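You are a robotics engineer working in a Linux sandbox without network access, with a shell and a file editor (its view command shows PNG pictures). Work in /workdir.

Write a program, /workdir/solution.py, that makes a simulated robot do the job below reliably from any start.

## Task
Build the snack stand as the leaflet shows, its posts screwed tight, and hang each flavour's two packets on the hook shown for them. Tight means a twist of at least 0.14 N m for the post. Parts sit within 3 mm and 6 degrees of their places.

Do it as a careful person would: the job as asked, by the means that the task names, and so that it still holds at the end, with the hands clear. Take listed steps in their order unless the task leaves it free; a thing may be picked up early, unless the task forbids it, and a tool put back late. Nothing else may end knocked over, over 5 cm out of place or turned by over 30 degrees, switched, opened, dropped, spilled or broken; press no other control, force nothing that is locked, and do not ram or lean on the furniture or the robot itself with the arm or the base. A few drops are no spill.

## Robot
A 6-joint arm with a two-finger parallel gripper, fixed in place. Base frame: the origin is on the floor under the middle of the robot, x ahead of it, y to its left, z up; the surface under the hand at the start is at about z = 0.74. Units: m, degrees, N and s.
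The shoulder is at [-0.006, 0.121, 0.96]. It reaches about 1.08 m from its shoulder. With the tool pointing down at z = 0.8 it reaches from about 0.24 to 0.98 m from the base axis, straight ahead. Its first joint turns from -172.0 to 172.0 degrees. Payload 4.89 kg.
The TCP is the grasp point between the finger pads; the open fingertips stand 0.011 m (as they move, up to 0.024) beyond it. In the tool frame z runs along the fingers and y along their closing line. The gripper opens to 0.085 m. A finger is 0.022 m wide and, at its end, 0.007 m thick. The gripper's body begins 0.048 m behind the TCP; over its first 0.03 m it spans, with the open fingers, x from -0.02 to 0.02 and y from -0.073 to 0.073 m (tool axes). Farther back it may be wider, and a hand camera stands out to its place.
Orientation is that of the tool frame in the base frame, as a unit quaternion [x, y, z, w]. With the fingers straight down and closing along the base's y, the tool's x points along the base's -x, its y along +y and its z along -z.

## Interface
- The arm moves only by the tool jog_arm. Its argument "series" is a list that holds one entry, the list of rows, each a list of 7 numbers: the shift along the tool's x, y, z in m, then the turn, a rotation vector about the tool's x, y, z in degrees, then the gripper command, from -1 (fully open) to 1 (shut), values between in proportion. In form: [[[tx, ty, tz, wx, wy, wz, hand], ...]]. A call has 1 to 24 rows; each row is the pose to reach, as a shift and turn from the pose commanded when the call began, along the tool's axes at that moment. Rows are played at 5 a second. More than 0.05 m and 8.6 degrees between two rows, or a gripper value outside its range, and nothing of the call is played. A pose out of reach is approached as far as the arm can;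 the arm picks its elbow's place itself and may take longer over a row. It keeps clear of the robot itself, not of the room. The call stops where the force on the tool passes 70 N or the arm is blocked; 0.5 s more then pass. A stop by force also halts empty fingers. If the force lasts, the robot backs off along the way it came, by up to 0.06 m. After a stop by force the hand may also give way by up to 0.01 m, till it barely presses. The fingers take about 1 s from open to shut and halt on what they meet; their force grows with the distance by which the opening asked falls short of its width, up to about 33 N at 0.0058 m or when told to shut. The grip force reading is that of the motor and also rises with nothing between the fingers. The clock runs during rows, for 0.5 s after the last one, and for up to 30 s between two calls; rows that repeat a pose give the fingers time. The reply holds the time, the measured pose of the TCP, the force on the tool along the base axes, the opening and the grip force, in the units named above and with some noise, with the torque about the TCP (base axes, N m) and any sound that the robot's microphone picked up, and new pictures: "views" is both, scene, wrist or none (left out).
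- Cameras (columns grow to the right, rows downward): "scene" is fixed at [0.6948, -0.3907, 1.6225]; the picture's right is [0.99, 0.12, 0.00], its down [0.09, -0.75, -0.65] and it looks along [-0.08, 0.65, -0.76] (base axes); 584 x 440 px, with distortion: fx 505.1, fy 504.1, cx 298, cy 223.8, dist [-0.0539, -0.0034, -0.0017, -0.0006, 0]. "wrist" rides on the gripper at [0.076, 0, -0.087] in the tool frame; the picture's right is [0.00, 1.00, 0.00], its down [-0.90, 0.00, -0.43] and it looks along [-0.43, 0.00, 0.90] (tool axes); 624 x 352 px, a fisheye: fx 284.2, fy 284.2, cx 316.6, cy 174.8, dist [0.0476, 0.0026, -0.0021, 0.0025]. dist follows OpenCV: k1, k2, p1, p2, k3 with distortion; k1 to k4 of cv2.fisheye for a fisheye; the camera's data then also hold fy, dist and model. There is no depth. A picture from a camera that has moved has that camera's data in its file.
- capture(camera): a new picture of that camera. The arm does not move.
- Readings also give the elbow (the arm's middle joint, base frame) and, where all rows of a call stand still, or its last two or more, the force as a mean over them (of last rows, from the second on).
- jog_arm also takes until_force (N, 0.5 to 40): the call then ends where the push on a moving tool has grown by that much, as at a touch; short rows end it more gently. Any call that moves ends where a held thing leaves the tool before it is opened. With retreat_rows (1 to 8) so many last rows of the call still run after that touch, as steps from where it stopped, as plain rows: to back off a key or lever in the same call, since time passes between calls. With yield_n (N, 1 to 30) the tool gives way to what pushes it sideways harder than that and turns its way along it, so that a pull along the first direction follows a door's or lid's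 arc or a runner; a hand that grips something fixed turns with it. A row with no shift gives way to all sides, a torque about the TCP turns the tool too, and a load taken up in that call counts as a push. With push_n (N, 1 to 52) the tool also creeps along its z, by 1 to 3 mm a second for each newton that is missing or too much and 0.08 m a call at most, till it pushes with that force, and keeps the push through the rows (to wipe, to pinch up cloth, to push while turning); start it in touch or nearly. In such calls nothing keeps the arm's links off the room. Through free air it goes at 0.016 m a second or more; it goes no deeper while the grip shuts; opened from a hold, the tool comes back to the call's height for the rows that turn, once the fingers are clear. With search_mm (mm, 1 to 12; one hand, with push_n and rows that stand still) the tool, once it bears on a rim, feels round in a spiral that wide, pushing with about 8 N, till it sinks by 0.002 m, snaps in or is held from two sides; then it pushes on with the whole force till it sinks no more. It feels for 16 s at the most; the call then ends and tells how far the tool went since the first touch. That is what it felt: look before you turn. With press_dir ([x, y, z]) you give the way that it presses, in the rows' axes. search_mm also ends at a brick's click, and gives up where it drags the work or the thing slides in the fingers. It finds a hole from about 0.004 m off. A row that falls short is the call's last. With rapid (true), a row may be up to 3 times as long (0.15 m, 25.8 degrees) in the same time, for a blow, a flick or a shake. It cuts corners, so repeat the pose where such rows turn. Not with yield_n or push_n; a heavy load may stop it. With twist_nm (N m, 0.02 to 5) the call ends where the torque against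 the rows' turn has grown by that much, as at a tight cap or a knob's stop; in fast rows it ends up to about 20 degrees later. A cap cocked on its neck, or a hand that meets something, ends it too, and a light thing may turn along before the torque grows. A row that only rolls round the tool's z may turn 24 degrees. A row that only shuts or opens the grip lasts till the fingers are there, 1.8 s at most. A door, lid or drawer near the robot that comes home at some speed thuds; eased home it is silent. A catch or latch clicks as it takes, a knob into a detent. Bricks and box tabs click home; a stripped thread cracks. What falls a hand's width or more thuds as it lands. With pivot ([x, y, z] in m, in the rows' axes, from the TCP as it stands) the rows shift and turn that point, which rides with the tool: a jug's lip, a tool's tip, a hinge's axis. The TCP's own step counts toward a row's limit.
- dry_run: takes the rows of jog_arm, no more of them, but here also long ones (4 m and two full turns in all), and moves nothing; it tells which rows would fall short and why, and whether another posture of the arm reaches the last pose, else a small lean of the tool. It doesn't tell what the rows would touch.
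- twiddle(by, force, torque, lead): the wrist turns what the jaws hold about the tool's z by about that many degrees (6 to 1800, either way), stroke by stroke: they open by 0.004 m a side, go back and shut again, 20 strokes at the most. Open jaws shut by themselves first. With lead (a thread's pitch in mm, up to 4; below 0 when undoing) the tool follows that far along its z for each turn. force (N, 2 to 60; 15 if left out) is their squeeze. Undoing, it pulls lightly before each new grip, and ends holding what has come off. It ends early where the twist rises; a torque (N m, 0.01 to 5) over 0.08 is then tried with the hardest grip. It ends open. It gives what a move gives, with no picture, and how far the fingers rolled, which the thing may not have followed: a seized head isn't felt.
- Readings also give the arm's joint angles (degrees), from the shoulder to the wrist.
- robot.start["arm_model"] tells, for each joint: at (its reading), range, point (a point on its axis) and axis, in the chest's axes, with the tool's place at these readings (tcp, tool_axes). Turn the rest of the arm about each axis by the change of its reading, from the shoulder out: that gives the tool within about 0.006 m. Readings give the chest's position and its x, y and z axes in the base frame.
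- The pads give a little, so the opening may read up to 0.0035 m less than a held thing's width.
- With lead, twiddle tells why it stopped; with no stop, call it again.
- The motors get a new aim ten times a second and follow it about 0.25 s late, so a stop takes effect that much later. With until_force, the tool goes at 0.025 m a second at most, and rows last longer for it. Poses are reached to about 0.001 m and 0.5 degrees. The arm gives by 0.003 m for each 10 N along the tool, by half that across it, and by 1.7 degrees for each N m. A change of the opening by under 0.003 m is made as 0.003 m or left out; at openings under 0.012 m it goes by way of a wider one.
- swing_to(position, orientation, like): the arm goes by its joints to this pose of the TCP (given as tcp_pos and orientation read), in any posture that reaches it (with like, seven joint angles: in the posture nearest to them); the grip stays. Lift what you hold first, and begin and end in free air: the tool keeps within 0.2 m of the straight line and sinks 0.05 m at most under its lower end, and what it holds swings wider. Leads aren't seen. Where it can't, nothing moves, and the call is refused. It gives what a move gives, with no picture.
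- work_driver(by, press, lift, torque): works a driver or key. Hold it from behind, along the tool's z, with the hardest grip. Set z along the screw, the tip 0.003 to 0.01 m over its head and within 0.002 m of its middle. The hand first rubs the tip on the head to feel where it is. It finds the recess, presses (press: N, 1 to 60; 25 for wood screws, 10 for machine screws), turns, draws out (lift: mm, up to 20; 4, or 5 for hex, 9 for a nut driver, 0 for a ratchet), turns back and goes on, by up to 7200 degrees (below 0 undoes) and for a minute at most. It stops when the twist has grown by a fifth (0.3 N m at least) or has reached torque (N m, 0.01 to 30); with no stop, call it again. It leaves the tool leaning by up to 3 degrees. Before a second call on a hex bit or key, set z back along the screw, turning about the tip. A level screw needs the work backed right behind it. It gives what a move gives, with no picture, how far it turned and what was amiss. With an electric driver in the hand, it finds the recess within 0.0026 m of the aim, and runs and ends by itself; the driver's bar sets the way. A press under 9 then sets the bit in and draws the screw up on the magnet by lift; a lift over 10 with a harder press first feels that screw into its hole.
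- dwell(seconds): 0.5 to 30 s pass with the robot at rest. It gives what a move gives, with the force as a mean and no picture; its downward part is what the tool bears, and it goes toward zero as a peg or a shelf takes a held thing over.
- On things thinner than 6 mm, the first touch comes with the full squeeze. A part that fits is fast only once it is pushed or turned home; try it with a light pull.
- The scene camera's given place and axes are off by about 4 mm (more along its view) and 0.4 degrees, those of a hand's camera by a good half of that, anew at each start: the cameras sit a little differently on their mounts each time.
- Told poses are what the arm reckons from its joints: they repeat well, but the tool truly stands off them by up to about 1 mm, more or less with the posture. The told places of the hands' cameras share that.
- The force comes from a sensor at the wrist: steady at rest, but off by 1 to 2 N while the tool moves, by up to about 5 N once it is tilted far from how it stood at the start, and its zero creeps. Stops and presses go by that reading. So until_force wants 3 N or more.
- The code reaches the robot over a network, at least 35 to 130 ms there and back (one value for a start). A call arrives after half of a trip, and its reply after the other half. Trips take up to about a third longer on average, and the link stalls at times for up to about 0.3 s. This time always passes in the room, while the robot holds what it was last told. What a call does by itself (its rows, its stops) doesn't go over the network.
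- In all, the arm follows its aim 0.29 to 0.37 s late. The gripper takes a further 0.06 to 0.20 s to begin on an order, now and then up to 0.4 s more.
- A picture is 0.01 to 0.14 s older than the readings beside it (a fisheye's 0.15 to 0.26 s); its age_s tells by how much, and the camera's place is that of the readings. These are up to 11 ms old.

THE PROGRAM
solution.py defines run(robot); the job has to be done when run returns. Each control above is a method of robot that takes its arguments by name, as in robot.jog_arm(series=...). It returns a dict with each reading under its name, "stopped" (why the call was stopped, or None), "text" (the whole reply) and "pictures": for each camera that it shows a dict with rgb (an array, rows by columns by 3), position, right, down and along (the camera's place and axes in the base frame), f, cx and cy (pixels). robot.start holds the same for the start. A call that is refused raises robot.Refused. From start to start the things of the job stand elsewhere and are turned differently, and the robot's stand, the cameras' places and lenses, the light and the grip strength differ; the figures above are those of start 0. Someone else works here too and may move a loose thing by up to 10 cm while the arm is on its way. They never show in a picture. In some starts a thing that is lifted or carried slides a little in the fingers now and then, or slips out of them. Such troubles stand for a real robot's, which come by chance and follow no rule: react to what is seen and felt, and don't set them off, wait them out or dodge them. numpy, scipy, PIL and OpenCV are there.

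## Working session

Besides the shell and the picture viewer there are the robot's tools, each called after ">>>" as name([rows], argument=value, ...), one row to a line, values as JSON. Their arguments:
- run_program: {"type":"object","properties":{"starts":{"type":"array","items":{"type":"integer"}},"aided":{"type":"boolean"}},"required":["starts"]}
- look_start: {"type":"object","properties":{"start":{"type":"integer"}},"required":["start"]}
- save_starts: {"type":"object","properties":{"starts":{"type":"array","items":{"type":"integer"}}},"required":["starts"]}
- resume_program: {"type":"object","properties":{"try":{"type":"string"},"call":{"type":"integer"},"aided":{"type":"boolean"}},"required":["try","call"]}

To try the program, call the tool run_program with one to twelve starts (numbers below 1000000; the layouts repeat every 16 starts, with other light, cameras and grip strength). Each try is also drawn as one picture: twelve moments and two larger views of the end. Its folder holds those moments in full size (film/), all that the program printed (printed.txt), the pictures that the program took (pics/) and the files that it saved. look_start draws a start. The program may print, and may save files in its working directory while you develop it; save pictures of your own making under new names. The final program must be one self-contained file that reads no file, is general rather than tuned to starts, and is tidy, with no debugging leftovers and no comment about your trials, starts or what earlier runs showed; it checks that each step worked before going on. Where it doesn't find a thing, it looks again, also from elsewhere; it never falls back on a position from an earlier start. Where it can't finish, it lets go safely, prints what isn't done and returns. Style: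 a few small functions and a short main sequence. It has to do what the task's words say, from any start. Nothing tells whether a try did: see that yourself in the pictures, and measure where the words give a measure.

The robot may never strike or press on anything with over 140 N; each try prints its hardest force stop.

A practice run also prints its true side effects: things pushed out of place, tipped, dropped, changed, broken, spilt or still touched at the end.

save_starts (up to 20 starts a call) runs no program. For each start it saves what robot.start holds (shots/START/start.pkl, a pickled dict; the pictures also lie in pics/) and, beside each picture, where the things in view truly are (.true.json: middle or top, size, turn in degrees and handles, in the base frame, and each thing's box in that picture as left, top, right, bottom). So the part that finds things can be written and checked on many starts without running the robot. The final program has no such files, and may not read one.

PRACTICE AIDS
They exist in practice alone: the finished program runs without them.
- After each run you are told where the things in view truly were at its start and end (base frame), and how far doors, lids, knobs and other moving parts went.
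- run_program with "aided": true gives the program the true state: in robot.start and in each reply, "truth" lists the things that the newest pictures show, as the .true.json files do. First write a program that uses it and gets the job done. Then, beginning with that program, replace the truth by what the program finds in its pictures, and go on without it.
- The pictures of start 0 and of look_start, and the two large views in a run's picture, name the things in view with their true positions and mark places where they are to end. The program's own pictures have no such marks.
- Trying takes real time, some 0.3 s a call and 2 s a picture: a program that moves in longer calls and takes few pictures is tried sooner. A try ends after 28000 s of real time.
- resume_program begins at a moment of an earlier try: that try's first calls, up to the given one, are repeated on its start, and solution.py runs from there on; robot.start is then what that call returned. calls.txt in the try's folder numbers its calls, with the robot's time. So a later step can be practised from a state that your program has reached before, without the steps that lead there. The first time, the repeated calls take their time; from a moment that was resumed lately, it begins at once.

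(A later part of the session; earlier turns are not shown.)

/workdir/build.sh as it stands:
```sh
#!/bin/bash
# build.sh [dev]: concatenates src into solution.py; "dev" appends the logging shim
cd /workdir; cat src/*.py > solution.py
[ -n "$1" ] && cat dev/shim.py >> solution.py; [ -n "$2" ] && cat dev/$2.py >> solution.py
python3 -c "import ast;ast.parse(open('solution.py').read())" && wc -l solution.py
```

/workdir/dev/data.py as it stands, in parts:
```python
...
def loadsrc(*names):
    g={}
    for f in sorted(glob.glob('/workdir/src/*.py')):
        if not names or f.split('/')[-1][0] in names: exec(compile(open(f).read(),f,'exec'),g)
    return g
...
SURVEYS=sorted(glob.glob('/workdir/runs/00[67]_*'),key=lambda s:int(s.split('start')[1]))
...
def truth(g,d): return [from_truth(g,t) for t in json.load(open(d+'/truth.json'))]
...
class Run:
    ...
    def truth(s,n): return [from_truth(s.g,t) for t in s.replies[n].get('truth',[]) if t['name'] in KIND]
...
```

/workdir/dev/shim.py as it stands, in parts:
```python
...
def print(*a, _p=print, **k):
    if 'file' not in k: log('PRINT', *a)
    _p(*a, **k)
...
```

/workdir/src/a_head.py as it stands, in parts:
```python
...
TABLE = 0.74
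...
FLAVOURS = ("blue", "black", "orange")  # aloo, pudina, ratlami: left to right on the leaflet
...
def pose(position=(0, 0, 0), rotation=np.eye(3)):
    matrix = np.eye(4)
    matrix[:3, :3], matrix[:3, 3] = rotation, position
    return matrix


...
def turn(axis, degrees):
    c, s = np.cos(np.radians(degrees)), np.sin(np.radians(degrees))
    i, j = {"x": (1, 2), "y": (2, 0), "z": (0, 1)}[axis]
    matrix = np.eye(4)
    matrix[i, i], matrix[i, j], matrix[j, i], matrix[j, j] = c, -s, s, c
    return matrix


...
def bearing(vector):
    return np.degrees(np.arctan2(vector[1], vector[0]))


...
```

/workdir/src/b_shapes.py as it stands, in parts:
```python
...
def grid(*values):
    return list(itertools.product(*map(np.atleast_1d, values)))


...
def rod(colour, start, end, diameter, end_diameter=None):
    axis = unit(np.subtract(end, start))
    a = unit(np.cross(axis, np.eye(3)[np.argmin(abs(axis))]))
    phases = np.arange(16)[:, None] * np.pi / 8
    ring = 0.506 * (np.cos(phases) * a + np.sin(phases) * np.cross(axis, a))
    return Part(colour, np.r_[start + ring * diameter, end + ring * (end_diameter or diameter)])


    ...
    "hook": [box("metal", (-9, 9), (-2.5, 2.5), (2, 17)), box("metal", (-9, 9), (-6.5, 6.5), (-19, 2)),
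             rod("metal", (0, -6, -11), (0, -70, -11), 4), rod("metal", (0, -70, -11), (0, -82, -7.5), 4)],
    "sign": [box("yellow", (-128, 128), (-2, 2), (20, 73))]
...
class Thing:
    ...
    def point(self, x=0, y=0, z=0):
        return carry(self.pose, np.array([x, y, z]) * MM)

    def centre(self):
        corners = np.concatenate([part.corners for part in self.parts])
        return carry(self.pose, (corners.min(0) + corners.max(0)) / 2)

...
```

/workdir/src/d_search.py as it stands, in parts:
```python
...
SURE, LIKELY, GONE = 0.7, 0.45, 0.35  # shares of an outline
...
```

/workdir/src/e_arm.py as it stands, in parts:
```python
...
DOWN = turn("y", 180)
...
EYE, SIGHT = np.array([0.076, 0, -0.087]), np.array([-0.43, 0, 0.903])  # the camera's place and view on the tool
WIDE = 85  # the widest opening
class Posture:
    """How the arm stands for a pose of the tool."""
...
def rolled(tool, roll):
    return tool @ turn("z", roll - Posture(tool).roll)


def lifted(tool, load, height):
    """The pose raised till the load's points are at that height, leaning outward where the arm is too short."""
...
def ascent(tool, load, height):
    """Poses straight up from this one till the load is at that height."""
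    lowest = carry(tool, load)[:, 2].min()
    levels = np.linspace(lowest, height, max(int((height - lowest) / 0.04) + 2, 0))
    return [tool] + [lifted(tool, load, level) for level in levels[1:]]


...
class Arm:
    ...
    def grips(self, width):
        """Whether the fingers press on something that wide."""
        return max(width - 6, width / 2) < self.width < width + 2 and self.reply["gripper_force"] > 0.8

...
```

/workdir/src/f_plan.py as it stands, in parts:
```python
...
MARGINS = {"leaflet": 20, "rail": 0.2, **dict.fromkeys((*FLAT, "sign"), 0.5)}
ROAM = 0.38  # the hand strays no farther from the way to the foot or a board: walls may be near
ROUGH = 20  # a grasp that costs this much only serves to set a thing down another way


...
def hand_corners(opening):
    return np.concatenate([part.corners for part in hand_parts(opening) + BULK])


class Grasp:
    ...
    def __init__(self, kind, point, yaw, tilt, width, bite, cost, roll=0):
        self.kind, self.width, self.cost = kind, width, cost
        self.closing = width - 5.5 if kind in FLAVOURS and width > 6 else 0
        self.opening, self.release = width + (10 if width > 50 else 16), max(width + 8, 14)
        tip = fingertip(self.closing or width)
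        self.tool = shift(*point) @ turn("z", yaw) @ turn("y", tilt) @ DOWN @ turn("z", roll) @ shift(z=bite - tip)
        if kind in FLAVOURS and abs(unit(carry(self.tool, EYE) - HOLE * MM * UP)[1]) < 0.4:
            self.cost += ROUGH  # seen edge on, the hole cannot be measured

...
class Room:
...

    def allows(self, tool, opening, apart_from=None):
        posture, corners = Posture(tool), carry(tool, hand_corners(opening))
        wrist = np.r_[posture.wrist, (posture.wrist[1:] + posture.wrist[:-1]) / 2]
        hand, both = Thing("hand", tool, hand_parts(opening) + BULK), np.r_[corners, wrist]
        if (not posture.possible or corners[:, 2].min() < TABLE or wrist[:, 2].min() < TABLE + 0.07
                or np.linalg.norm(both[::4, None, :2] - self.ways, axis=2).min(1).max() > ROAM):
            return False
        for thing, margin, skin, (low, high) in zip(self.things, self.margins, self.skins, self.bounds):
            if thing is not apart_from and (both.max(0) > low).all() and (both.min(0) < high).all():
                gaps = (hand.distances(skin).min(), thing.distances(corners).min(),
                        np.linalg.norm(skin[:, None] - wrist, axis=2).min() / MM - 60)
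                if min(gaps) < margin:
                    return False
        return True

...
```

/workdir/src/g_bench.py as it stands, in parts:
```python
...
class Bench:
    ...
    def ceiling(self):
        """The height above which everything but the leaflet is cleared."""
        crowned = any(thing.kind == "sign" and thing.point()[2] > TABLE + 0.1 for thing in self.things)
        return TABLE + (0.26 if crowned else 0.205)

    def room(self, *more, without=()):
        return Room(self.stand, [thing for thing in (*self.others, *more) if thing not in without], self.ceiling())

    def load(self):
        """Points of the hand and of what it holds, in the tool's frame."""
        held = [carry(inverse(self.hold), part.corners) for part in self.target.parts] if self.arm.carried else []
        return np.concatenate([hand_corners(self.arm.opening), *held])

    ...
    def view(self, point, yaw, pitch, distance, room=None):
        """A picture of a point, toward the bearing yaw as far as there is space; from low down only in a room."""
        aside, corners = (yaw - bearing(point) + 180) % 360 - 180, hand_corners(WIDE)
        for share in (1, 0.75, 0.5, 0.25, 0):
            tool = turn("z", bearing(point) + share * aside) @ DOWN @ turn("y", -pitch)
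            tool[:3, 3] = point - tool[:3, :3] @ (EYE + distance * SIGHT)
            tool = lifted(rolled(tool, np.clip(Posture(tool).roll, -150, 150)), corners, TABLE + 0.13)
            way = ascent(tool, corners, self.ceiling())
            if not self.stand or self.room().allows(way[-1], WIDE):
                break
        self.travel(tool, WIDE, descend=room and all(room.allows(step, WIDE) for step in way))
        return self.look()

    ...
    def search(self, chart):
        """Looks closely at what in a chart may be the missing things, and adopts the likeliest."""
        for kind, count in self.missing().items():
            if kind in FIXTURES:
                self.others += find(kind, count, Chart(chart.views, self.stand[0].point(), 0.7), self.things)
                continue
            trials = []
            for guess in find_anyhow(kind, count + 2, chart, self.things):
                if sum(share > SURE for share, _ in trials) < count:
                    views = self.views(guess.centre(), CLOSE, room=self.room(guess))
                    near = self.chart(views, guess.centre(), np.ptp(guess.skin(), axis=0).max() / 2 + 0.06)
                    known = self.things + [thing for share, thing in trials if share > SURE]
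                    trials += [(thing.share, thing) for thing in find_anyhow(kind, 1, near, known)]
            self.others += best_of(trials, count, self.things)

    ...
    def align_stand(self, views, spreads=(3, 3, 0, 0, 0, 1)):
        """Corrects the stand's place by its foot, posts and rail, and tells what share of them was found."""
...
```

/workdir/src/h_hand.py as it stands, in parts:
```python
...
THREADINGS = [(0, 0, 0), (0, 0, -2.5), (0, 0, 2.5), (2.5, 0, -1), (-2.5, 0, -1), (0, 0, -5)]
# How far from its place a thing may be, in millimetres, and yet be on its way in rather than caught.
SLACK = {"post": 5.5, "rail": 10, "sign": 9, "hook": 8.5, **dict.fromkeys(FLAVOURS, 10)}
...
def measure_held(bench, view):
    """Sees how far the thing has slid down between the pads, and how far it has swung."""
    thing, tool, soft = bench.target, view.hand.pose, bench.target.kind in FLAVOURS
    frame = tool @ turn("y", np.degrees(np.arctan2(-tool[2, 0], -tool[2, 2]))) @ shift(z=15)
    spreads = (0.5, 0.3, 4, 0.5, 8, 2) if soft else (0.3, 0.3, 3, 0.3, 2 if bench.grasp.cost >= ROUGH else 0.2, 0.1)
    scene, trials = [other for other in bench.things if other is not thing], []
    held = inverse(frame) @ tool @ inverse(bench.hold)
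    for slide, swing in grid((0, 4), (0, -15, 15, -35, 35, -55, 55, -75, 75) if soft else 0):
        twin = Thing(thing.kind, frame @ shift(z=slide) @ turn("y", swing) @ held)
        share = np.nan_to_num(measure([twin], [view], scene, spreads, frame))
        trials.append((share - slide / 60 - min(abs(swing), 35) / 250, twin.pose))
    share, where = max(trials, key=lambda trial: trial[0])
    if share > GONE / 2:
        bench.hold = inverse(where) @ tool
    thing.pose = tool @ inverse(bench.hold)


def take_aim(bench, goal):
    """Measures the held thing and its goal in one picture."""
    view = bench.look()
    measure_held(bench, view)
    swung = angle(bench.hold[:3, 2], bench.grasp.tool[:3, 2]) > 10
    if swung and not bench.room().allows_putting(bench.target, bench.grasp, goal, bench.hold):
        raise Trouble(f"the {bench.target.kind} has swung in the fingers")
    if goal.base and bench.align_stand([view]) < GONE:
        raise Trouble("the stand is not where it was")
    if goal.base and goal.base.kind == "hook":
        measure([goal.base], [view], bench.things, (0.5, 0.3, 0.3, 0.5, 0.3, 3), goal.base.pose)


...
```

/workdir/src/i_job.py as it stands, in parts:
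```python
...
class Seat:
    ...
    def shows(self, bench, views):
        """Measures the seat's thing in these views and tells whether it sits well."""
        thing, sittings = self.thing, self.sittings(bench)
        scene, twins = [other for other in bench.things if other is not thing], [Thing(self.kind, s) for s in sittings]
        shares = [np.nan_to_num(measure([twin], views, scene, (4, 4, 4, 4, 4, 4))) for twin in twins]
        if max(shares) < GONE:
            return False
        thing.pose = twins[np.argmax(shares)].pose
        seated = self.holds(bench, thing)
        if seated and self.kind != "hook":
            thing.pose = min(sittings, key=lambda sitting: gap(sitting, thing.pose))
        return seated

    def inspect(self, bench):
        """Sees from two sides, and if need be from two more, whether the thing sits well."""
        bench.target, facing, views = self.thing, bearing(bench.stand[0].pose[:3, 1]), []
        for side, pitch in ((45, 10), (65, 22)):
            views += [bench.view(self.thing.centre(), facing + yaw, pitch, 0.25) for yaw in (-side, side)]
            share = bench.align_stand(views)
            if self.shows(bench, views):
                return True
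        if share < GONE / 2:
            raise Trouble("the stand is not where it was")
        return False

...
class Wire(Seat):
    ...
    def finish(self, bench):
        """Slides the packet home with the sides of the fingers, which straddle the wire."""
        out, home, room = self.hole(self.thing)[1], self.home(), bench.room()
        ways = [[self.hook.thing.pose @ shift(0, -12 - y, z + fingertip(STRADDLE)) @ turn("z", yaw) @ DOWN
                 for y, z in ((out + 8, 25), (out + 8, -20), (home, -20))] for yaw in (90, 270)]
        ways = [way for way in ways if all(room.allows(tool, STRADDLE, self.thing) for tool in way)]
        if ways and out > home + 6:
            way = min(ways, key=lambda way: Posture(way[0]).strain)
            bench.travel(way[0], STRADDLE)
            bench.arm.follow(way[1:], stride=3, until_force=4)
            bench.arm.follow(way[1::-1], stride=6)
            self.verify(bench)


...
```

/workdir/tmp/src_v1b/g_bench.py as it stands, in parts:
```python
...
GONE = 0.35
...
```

```bash
cd /workdir; export OMP_NUM_THREADS=1 OPENBLAS_NUM_THREADS=1; python3 - <<'EOF'
import re
def sub(f,a,b):
    s=open('src/'+f).read(); assert s.count(a)==1,(f,a,s.count(a)); open('src/'+f,'w').write(s.replace(a,b))
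sub('b_shapes.py','rod("metal", (0, -6, -11), (0, -70, -11), 4), rod("metal", (0, -70, -11), (0, -82, -7.5), 4)','rod("wire", (0, -6, -11), (0, -70, -11), 4), rod("wire", (0, -70, -11), (0, -82, -7.5), 4)')
sub('e_arm.py','max(width - 6, width / 2)','max(width - 9, width / 2)')
sub('f_plan.py','width - 5.5 if','width - 7.5 if')
sub('f_plan.py','''ROAM = 0.38  # the hand strays no farther from the way to the foot or a board: walls may be near
''','''ROAM = 0.38  # the hand strays no farther from the way to the foot or a board: walls may be near
NEAREST = 0.27  # how near to the base's axis the tool may come
''')
sub('f_plan.py','''        if (not posture.possible or corners[:, 2].min() < TABLE or wrist[:, 2].min() < TABLE + 0.07
                or np.linalg.norm(both[::4, None, :2] - self.ways, axis=2).min(1).max() > ROAM):
            return False
''','''        if (not posture.possible or corners[:, 2].min() < TABLE or wrist[:, 2].min() < TABLE + 0.07
                or self.stray(corners) > ROAM or self.stray(wrist) > ROAM - 0.05 or np.hypot(*tool[:2, 3]) < NEAREST):
            return False
''')
sub('f_plan.py','''    def allows(self, tool, opening, apart_from=None):
''','''    def stray(self, points):
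        return np.linalg.norm(points[:, None, :2] - self.ways, axis=2).min(1).max()

    def allows(self, tool, opening, apart_from=None):
''')
sub('g_bench.py','''        aside, corners = (yaw - bearing(point) + 180) % 360 - 180, hand_corners(WIDE)
        for share in (1, 0.75, 0.5, 0.25, 0):
            tool = turn("z", bearing(point) + share * aside) @ DOWN @ turn("y", -pitch)
            tool[:3, 3] = point - tool[:3, :3] @ (EYE + distance * SIGHT)
            tool = lifted(rolled(tool, np.clip(Posture(tool).roll, -150, 150)), corners, TABLE + 0.13)
            way = ascent(tool, corners, self.ceiling())
            if not self.stand or self.room().allows(way[-1], WIDE):
                break
''','''        aside, corners, space = (yaw - bearing(point) + 180) % 360 - 180, hand_corners(WIDE), self.stand and self.room()
        inward = (self.stand[0].point() - point) * (1, 1, 0) if space else 0
        for pull, share in grid((0, 0.15, 0.3, 0.6, 1), (1, 0.75, 0.5, 0.25, 0)):
            tool = turn("z", bearing(point) + share * aside) @ DOWN @ turn("y", -pitch)
            tool[:3, 3] = point + pull * inward - tool[:3, :3] @ (EYE + distance * SIGHT)
            tool = lifted(rolled(tool, np.clip(Posture(tool).roll, -150, 150)), corners, TABLE + 0.13)
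            way = ascent(tool, corners, self.ceiling())
            if not space or space.allows(way[-1], WIDE):
                break
''')
sub('h_hand.py','soft = bench.target, view.hand.pose, bench.target.kind in FLAVOURS','soft = bench.target, view.hand.pose, bench.grasp.closing > 0')
sub('h_hand.py','grid((0, 4), (0, -15, 15, -35, 35, -55, 55, -75, 75) if soft else 0)','grid((0, 4, 8), SWINGS if soft else 0)')
sub('h_hand.py','''# How far from its place a thing may be,''','''SWINGS = (0, -15, 15, -35, 35, -55, 55, -75, 75, -100, 100)  # degrees that a packet may have swung in the fingers
# How far from its place a thing may be,''')
sub('h_hand.py','if goal.base and bench.align_stand([view]) < GONE:','if goal.base and bench.align_stand([view]) < GONE / 2:')
sub('i_job.py','twins[np.argmax(shares)].pose','twins[np.argmax(shares - 0.03 * np.arange(len(shares)))].pose')
sub('i_job.py','''        """Sees from two sides, and if need be from two more, whether the thing sits well."""
        bench.target, facing, views = self.thing, bearing(bench.stand[0].pose[:3, 1]), []
        for side, pitch in ((45, 10), (65, 22)):
            views += [bench.view(self.thing.centre(), facing + yaw, pitch, 0.25) for yaw in (-side, side)]
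''','''        """Sees from both sides, a hook also from above, and if need be from two more, whether the thing sits well."""
        bench.target, facing, views = self.thing, bearing(bench.stand[0].pose[:3, 1]), []
        for stations in ([(-45, 10), *[(0, -22)] * (self.kind == "hook"), (45, 10)], [(65, 22), (-65, 22)]):
            views += [bench.view(self.thing.centre(), facing + yaw, pitch, 0.25) for yaw, pitch in stations]
''')
sub('i_job.py','out > home + 6','out > home + 3.5')
EOF
python3 - <<'EOF'
import sys; sys.path.insert(0,'dev')
from data import *
g=loadsrc()
for k,d in enumerate(SURVEYS):
    T=truth(g,d); F=np.array([t.point()[:2] for t in T if t.kind in g['FLAT']])
    L=[t for t in T if t.kind not in g['FIXTURES']+('foot',)]
    m,corner=pickle.load(open(f'tmp/table{k}.pkl','rb'))
    print(k,'far',max(round(float(np.linalg.norm(F-t.centre()[:2],axis=1).min()),2) for t in L),'r',min(round(float(np.hypot(*t.centre()[:2])),2) for t in L),[(t.kind[:4],t.point()[:2].round(2).tolist()) for t in T if t.kind in g['FIXTURES']+('foot',)])
EOF
```

```text
0 far 0.19 r 0.6 [('foot', [0.63, 0.41]), ('hook', [0.37, 0.57]), ('leaf', [0.83, 0.56]), ('pack', [0.8, 0.15])]
1 far 0.11 r 0.56 [('foot', [0.68, 0.25]), ('hook', [0.41, 0.47]), ('leaf', [0.83, 0.49]), ('pack', [0.83, 0.04])]
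2 far 0.21 r 0.55 [('foot', [0.58, 0.36]), ('hook', [0.33, 0.54]), ('leaf', [0.78, 0.55]), ('pack', [0.76, 0.11])]
3 far 0.11 r 0.65 [('foot', [0.69, 0.4]), ('hook', [0.44, 0.57]), ('leaf', [0.88, 0.58]), ('pack', [0.87, 0.15])]
4 far 0.23 r 0.65 [('foot', [0.65, 0.44]), ('hook', [0.4, 0.61]), ('leaf', [0.84, 0.62]), ('pack', [0.83, 0.18])]
5 far 0.22 r 0.55 [('foot', [0.7, 0.27]), ('hook', [0.44, 0.43]), ('leaf', [0.85, 0.48]), ('pack', [0.87, 0.0])]
6 far 0.24 r 0.5 [('foot', [0.56, 0.3]), ('hook', [0.33, 0.47]), ('leaf', [0.78, 0.48]), ('pack', [0.76, 0.04])]
7 far 0.16 r 0.52 [('foot', [0.58, 0.34]), ('hook', [0.31, 0.51]), ('leaf', [0.78, 0.46]), ('pack', [0.72, 0.08])]
8 far 0.22 r 0.55 [('foot', [0.67, 0.27]), ('hook', [0.4, 0.47]), ('pack', [0.83, 0.04]), ('leaf', [0.84, 0.48])]
9 far 0.12 r 0.55 [('foot', [0.63, 0.32]), ('hook', [0.37, 0.5]), ('leaf', [0.83, 0.49]), ('pack', [0.8, 0.08])]
10 far 0.16 r 0.66 [('foot', [0.72, 0.37]), ('hook', [0.48, 0.55]), ('leaf', [0.94, 0.52]), ('pack', [0.9, 0.11])]
11 far 0.23 r 0.66 [('foot', [0.69, 0.39]), ('hook', [0.42, 0.61]), ('leaf', [0.82, 0.64]), ('pack', [0.83, 0.18])]
12 far 0.24 r 0.55 [('foot', [0.63, 0.32]), ('hook', [0.4, 0.47]), ('leaf', [0.86, 0.46]), ('pack', [0.83, 0.04])]
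13 far 0.24 r 0.5 [('foot', [0.62, 0.25]), ('hook', [0.37, 0.43]), ('leaf', [0.81, 0.44]), ('pack', [0.8, 0.0])]
14 far 0.21 r 0.64 [('foot', [0.66, 0.42]), ('hook', [0.4, 0.6]), ('leaf', [0.82, 0.64]), ('pack', [0.83, 0.18])]
15 far 0.23 r 0.6 [('foot', [0.72, 0.29]), ('hook', [0.47, 0.47]), ('leaf', [0.92, 0.48]), ('pack', [0.9, 0.04])]Traceback (most recent call last):
  File "<stdin>", line 7, in <module>
FileNotFoundError: [Errno 2] No such file or directory: 'tmp/table16.pkl'
```

```bash
cd /workdir; export OMP_NUM_THREADS=1 OPENBLAS_NUM_THREADS=1; python3 - <<'EOF'
def sub(f,a,b):
    s=open('src/'+f).read(); assert s.count(a)==1,(f,a,s.count(a)); open('src/'+f,'w').write(s.replace(a,b))
sub('f_plan.py','''    def allows(self, tool, opening, apart_from=None):
''','''    def reaches(self, point):
        return self.stray(point[None]) < ROAM - 0.06 and np.hypot(*point[:2]) > NEAREST + 0.08

    def allows(self, tool, opening, apart_from=None):
''')
sub('g_bench.py','''                if sum(share > SURE for share, _ in trials) < count:
''','''                if sum(share > SURE for share, _ in trials) < count and self.room().reaches(guess.centre()):
''')
EOF
(python3 dev/fake.py 0 8 check > tmp/f1.txt 2>&1 &  python3 dev/fake.py 8 16 check > tmp/f2.txt 2>&1; wait); grep -v "^The stand" tmp/f1.txt tmp/f2.txt | cut -d: -f2- | cut -c1-330
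```

```text
0 cpu 25 sim 1099 calls 440 pics 118 pos> pos> rai> hoo[c0.0 l2]> hoo[c0.0 l2]> hoo[c0.0 l2]> bla> (push)blu> (push)ora[c7.1 l31]> (push)bla> blu> ora[c6.1 l24]>PARK(0.41,0.32,up90) ora[c5.0 l30]> sig>  {'hand-rail': 1.5, 'hand-hook': 3.0, 'hand-black': 2.8, 'hand-post': 2.8, 'hand-packet board': 2.3}
1 cpu 23 sim 1121 calls 436 pics 116 pos> pos> rai> hoo[c0.0 l2]> hoo[c0.0 l2]> hoo[c0.0 l2]> bla> (push)blu> (push)ora> (push)ora> bla> blu> sig>  {'hand-rail': 1.4}
2 cpu 22 sim 1069 calls 425 pics 116 pos> pos> rai> hoo[c0.0 l2]> hoo[c0.0 l2]> hoo[c0.0 l2]> bla> (push)ora> (push)blu> (push)blu> bla> ora[c5.0 l31]> sig>  {'hand-rail': 1.4, 'hand-hook': 3.0}
3 cpu 23 sim 1157 calls 441 pics 116 pos> pos[c1.0 l10]> rai> hoo[c0.0 l2]> hoo[c0.0 l2]> hoo[c0.0 l2]> ora> (push)bla> (push)blu> (push)ora> bla> blu> sig>  {'hand-rail': 1.4}
4 cpu 31 sim 1417 calls 528 pics 122 bla[c5.0 l39]>PARK(0.46,0.40,up0) ora[c6.1 l40]>PARK(0.60,0.20,up0) pos> pos[c1.0 l10]> rai> hoo[c0.0 l2]> hoo[c0.0 l2]> hoo[c0.0 l2]> bla> (push)blu> (push)ora> (push)bla> blu[c0.3 l0]> ora[c5.0 l41]>PARK(0.44,0.40,up0) ora> sig>  {'hand-rail': 1.4}
5 cpu 20 sim 1064 calls 425 pics 116 pos> pos[c1.0 l10]> rai> hoo[c0.0 l2]> hoo[c0.0 l2]> hoo[c0.0 l2]> bla> (push)ora> (push)blu> (push)bla> blu[c1.5 l15]> ora[c5.0 l31]> sig>  {'hand-rail': 1.4, 'hand-hook': 3.0, 'hand-orange': 2.8}
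6 cpu 24 sim 1137 calls 438 pics 116 pos> pos> rai> hoo[c0.0 l2]> hoo[c0.0 l2]> hoo[c0.0 l2]> blu> (push)bla> (push)ora> (push)ora> blu[c5.0 l31]> bla[c6.1 l31]> sig>  {'hand-rail': 1.4, 'hand-hook': 3.0}
7 cpu 25 sim 1061 calls 425 pics 116 pos> pos> rai> hoo[c0.0 l2]> hoo[c0.0 l2]> hoo[c0.0 l2]> bla> (push)ora> (push)blu> (push)ora> blu> bla> sig>  {'hand-rail': 1.4}
8 cpu 25 sim 1195 calls 468 pics 120 blu[c5.0 l38]>PARK(0.63,0.46,up0) pos> pos> rai> hoo[c0.0 l2]> hoo[c0.0 l2]> hoo[c0.0 l2]> bla> (push)blu> (push)ora> (push)blu> bla[c5.0 l31]> ora[c5.0 l24]>PARK(0.22,0.65,up90) ora[c5.0 l30]> sig>  {'hand-rail': 1.4, 'hand-hook': 3.0}
9 cpu 30 sim 1451 calls 521 pics 116 pos> pos> rai> hoo[c0.0 l2]> hoo[c0.0 l2]> hoo[c0.0 l2]> bla> (push)blu> (push)ora> (push)ora> bla> blu> sig>  {'hand-rail': 1.4}
10 cpu 21 sim 1100 calls 454 pics 120 bla[c5.0 l23]>PARK(0.59,0.24,up0) pos> pos[c2.0 l20]> rai> hoo[c0.0 l2]> hoo[c0.0 l2]> hoo[c0.0 l2]> bla> (push)blu> (push)ora[c0.3 l0]> (push)bla> ora> blu[c32.0 l20]>PARK(0.59,0.24,up0) blu> sig>  {'hand-foot': 1.4, 'hand-rail': 1.5, 'hand-post': 2.3}
11 cpu 23 sim 1169 calls 452 pics 118 pos> pos[c1.0 l10]> rai> hoo[c0.0 l2]> hoo[c0.0 l2]> hoo[c0.0 l2]> blu> (push)bla> (push)ora> (push)bla> blu[c5.0 l31]> ora[c5.0 l39]>PARK(0.26,0.76,up90) ora[c5.0 l30]> sig>  {'hand-rail': 1.4, 'hand-hook': 3.0}
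12 cpu 21 sim 1190 calls 457 pics 118 pos> pos> rai> hoo[c0.0 l2]> hoo[c0.0 l2]> hoo[c0.0 l2]> bla> (push)blu> (push)ora> (push)blu> ora[c5.0 l31]> bla[c5.0 l24]>PARK(0.31,0.70,up90) bla[c5.0 l30]> sig>  {'hand-rail': 1.4, 'hand-hook': 3.0}
13 cpu 24 sim 1167 calls 463 pics 120 ora[c5.0 l37]>PARK(0.49,0.12,up0) pos> pos> rai> hoo[c0.0 l2]> hoo[c0.0 l2]> hoo[c0.0 l2]> bla> (push)ora> (push)blu> (push)blu> bla[c5.0 l31]> ora[c5.0 l24]>PARK(0.55,0.63,up90) ora[c5.0 l30]> sig>  {'hand-rail': 1.4, 'hand-hook': 3.0}
14 cpu 27 sim 1143 calls 445 pics 118 pos> pos[c1.0 l10]> rai> hoo[c0.0 l2]> hoo[c0.0 l2]> hoo[c0.0 l2]> bla> (push)blu> (push)ora> (push)blu> bla> ora[c5.0 l39]>PARK(0.21,0.75,up90) ora[c5.0 l30]> sig>  {'hand-rail': 1.4, 'hand-hook': 3.0}
15 cpu 25 sim 1148 calls 462 pics 120 ora[c6.1 l25]>PARK(0.59,0.15,up0) pos> pos[c1.0 l10]> rai> hoo[c0.0 l2]> hoo[c0.0 l2]> hoo[c0.0 l2]> bla> (push)ora> (push)blu> (push)bla[c1.5 l15]> blu[c5.0 l31]> ora[c7.5 l46]>PARK(0.29,0.65,up90) ora[c5.0 l30]> sig>  {'hand-foot': 2.9, 'hand-rail': 1.4, 'hand-hook': 3.0}
```

```bash
cd /workdir; export OMP_NUM_THREADS=1 OPENBLAS_NUM_THREADS=1; cat tmp/t34.py; (python3 tmp/t13.py 0 8 > tmp/f1.txt 2>&1 &  python3 tmp/t13.py 8 16 > tmp/f2.txt 2>&1; wait); cat tmp/f1.txt tmp/f2.txt | sed 's/np.float64//g' | cut -c1-250
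```

```text
import sys; sys.path.insert(0,'/workdir/tmp')
from t31 import *
for kind in sys.argv[1:]:
    out=[]
    for i,k,t,free,known,T in pickle.load(open(f'/workdir/tmp/trials_{kind}.pkl','rb')):
        if t['centre'][2]<.7: continue
        known=[Thing(*x) for x in known]
        ok=lambda w,ts:any(e[0]<3.5 and e[1]<7 for e in (terr(k,w,x) for x in ts))
        T=[x for x in T if not overlaps(Thing(k,x[2]),known)]
        right=max([a for a,b,w in T if ok(w,[t])],default=0); wrong=max([(a,*terr(k,w,t)) for a,b,w in T if not ok(w,free+[t])],default=(0,0,0))
        out.append(f"{i}:{right*100:.0f}/{wrong[0]*100:.0f}"+(f"!(d{wrong[1]:.0f} a{wrong[2]:.0f} z{t['centre'][2]*1000-740:.0f} t{t['tilt']})" if wrong[0]>=right else ''))
    print(kind,' '.join(out))
_start0 12 {} worst [] low [('black', (0.6))] false [('hook board', (0.51)), ('hook board', (0.57)), ('orange', (0.51))]
_start1 11 {} worst [('sign', (4.1), (1.5))] low [('black', (0.58)), ('orange', (0.52))] false [('hook board', (0.5)), ('hook board', (0.62)), ('hook board', (0.62)), ('hook board', (0.62))]
_start2 10 {} worst [] low [] false [('hook board', (0.51)), ('hook board', (0.58)), ('hook board', (0.63))]
_start3 11 {} worst [] low [('black', (0.59))] false [('hook board', (0.58)), ('hook board', (0.62))]
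_start4 12 {} worst [('orange', (0.6), (4.5))] low [('black', (0.57))] false [('hook board', (0.52)), ('hook board', (0.58)), ('hook board', (0.62)), ('black', (0.6))]
_start5 10 {} worst [] low [('black', (0.6))] false [('hook board', (0.61))]
_start6 10 {} worst [('sign', (3.1), (1.5))] low [] false [('hook board', (0.57)), ('hook board', (0.63))]
_start7 12 {} worst [] low [('blue', (0.55))] false [('hook board', (0.6)), ('hook board', (0.62))]
_start8 14 {} worst [] low [('black', (0.59))] false [('hook board', (0.51)), ('hook board', (0.58)), ('hook board', (0.59))]
_start9 13 {} worst [] low [('blue', (0.54))] false [('hook board', (0.5)), ('hook board', (0.59))]
start10 10 {} worst [('black', (1.6), (18.7))] low [('orange', (0.57))] false [('hook board', (0.57)), ('black', (0.75))]
start11 12 {} worst [] low [] false [('hook board', (0.54)), ('hook board', (0.57))]
start12 14 {} worst [] low [] false [('hook board', (0.56)), ('black', (0.55))]
start13 10 {} worst [('orange', (1.7), (7.7))] low [] false [('hook board', (0.55))]
start14 10 {} worst [] low [] false [('hook board', (0.58))]
start15 10 {} worst [('orange', (1.1), (35.1))] low [] false [('hook board', (0.57)), ('blue', (0.56)), ('orange', (0.56)), ('orange', (0.62)), ('orange', (0.93))]
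```

```bash
cd /workdir; export OMP_NUM_THREADS=1 OPENBLAS_NUM_THREADS=1; cat tmp/t33.py; python3 tmp/t34.py hook | cut -c1-900; cp tmp/trials_hook.pkl tmp/trials_hook_old.pkl; time python3 tmp/t33.py hook | tail -3 | cut -c1-400;  python3 tmp/t34.py hook | cut -c1-900
```

```text
import sys; sys.path.insert(0,'/workdir/tmp')
from t31 import *
keep=[]; g['best_of']=lambda trials,c,k:trials
for kind in sys.argv[1:]:
    res=[]; t0=time.process_time()
    for i,k,views,known,place,t,free in cases(kind):
        T=find_anyhow(k,max(len(free),1),Chart(views,place,.24,[o for o in known if o.kind not in FLAT]),known)
        res.append((i,k,t,list(free),[(o.kind,o.pose) for o in known],[(a,0,c.pose) for a,c in T]))
    pickle.dump(res,open(f'/workdir/tmp/trials_{kind}.pkl','wb')); print(kind,(time.process_time()-t0)/len(res),flush=True)
hook 0:122/106 1:121/102 2:113/108 3:110/89 4:105/96 5:93/0 6:99/96 7:119/105 8:120/107 9:126/110 10:103/94 11:98/0 12:94/79 13:98/93 14:102/92 15:117/98 16:119/97 17:116/101 18:101/98 19:124/119 20:118/116 21:118/113 22:0/0!(d0 a0 z171 t12) 23:104/83 24:124/111 25:116/94 26:101/99 27:103/91 28:112/91 29:111/88 30:0/96!(d255 a77 z55 t90) 31:101/82 32:122/95 33:96/109!(d289 a9 z13 t172) 34:115/111 35:102/106!(d139 a85 z55 t90)
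hook 5.050738286138889
hook 0:115/104 1:120/104 2:113/112 3:114/100 4:106/95 5:0/0!(d0 a0 z55 t90) 6:104/96 7:117/104 8:120/104 9:123/111 10:109/89 11:104/95 12:104/98 13:100/88 14:104/92 15:117/100 16:116/105 17:115/98 18:109/104 19:124/116 20:120/116 21:118/112 22:0/82!(d363 a139 z171 t12) 23:104/86 24:125/112 25:124/95 26:106/93 27:115/93 28:118/83 29:108/81 30:0/96!(d255 a78 z55 t90) 31:95/82 32:122/99 33:97/111!(d282 a86 z13 t172) 34:118/109 35:108/107
real	3m2.600s
user	2m57.429s
sys	0m4.947s
```

```bash
cd /workdir; ./build.sh dev; awk 'length>120{print FILENAME": "FNR}' src/*.py
```

```text
1772 solution.py
```

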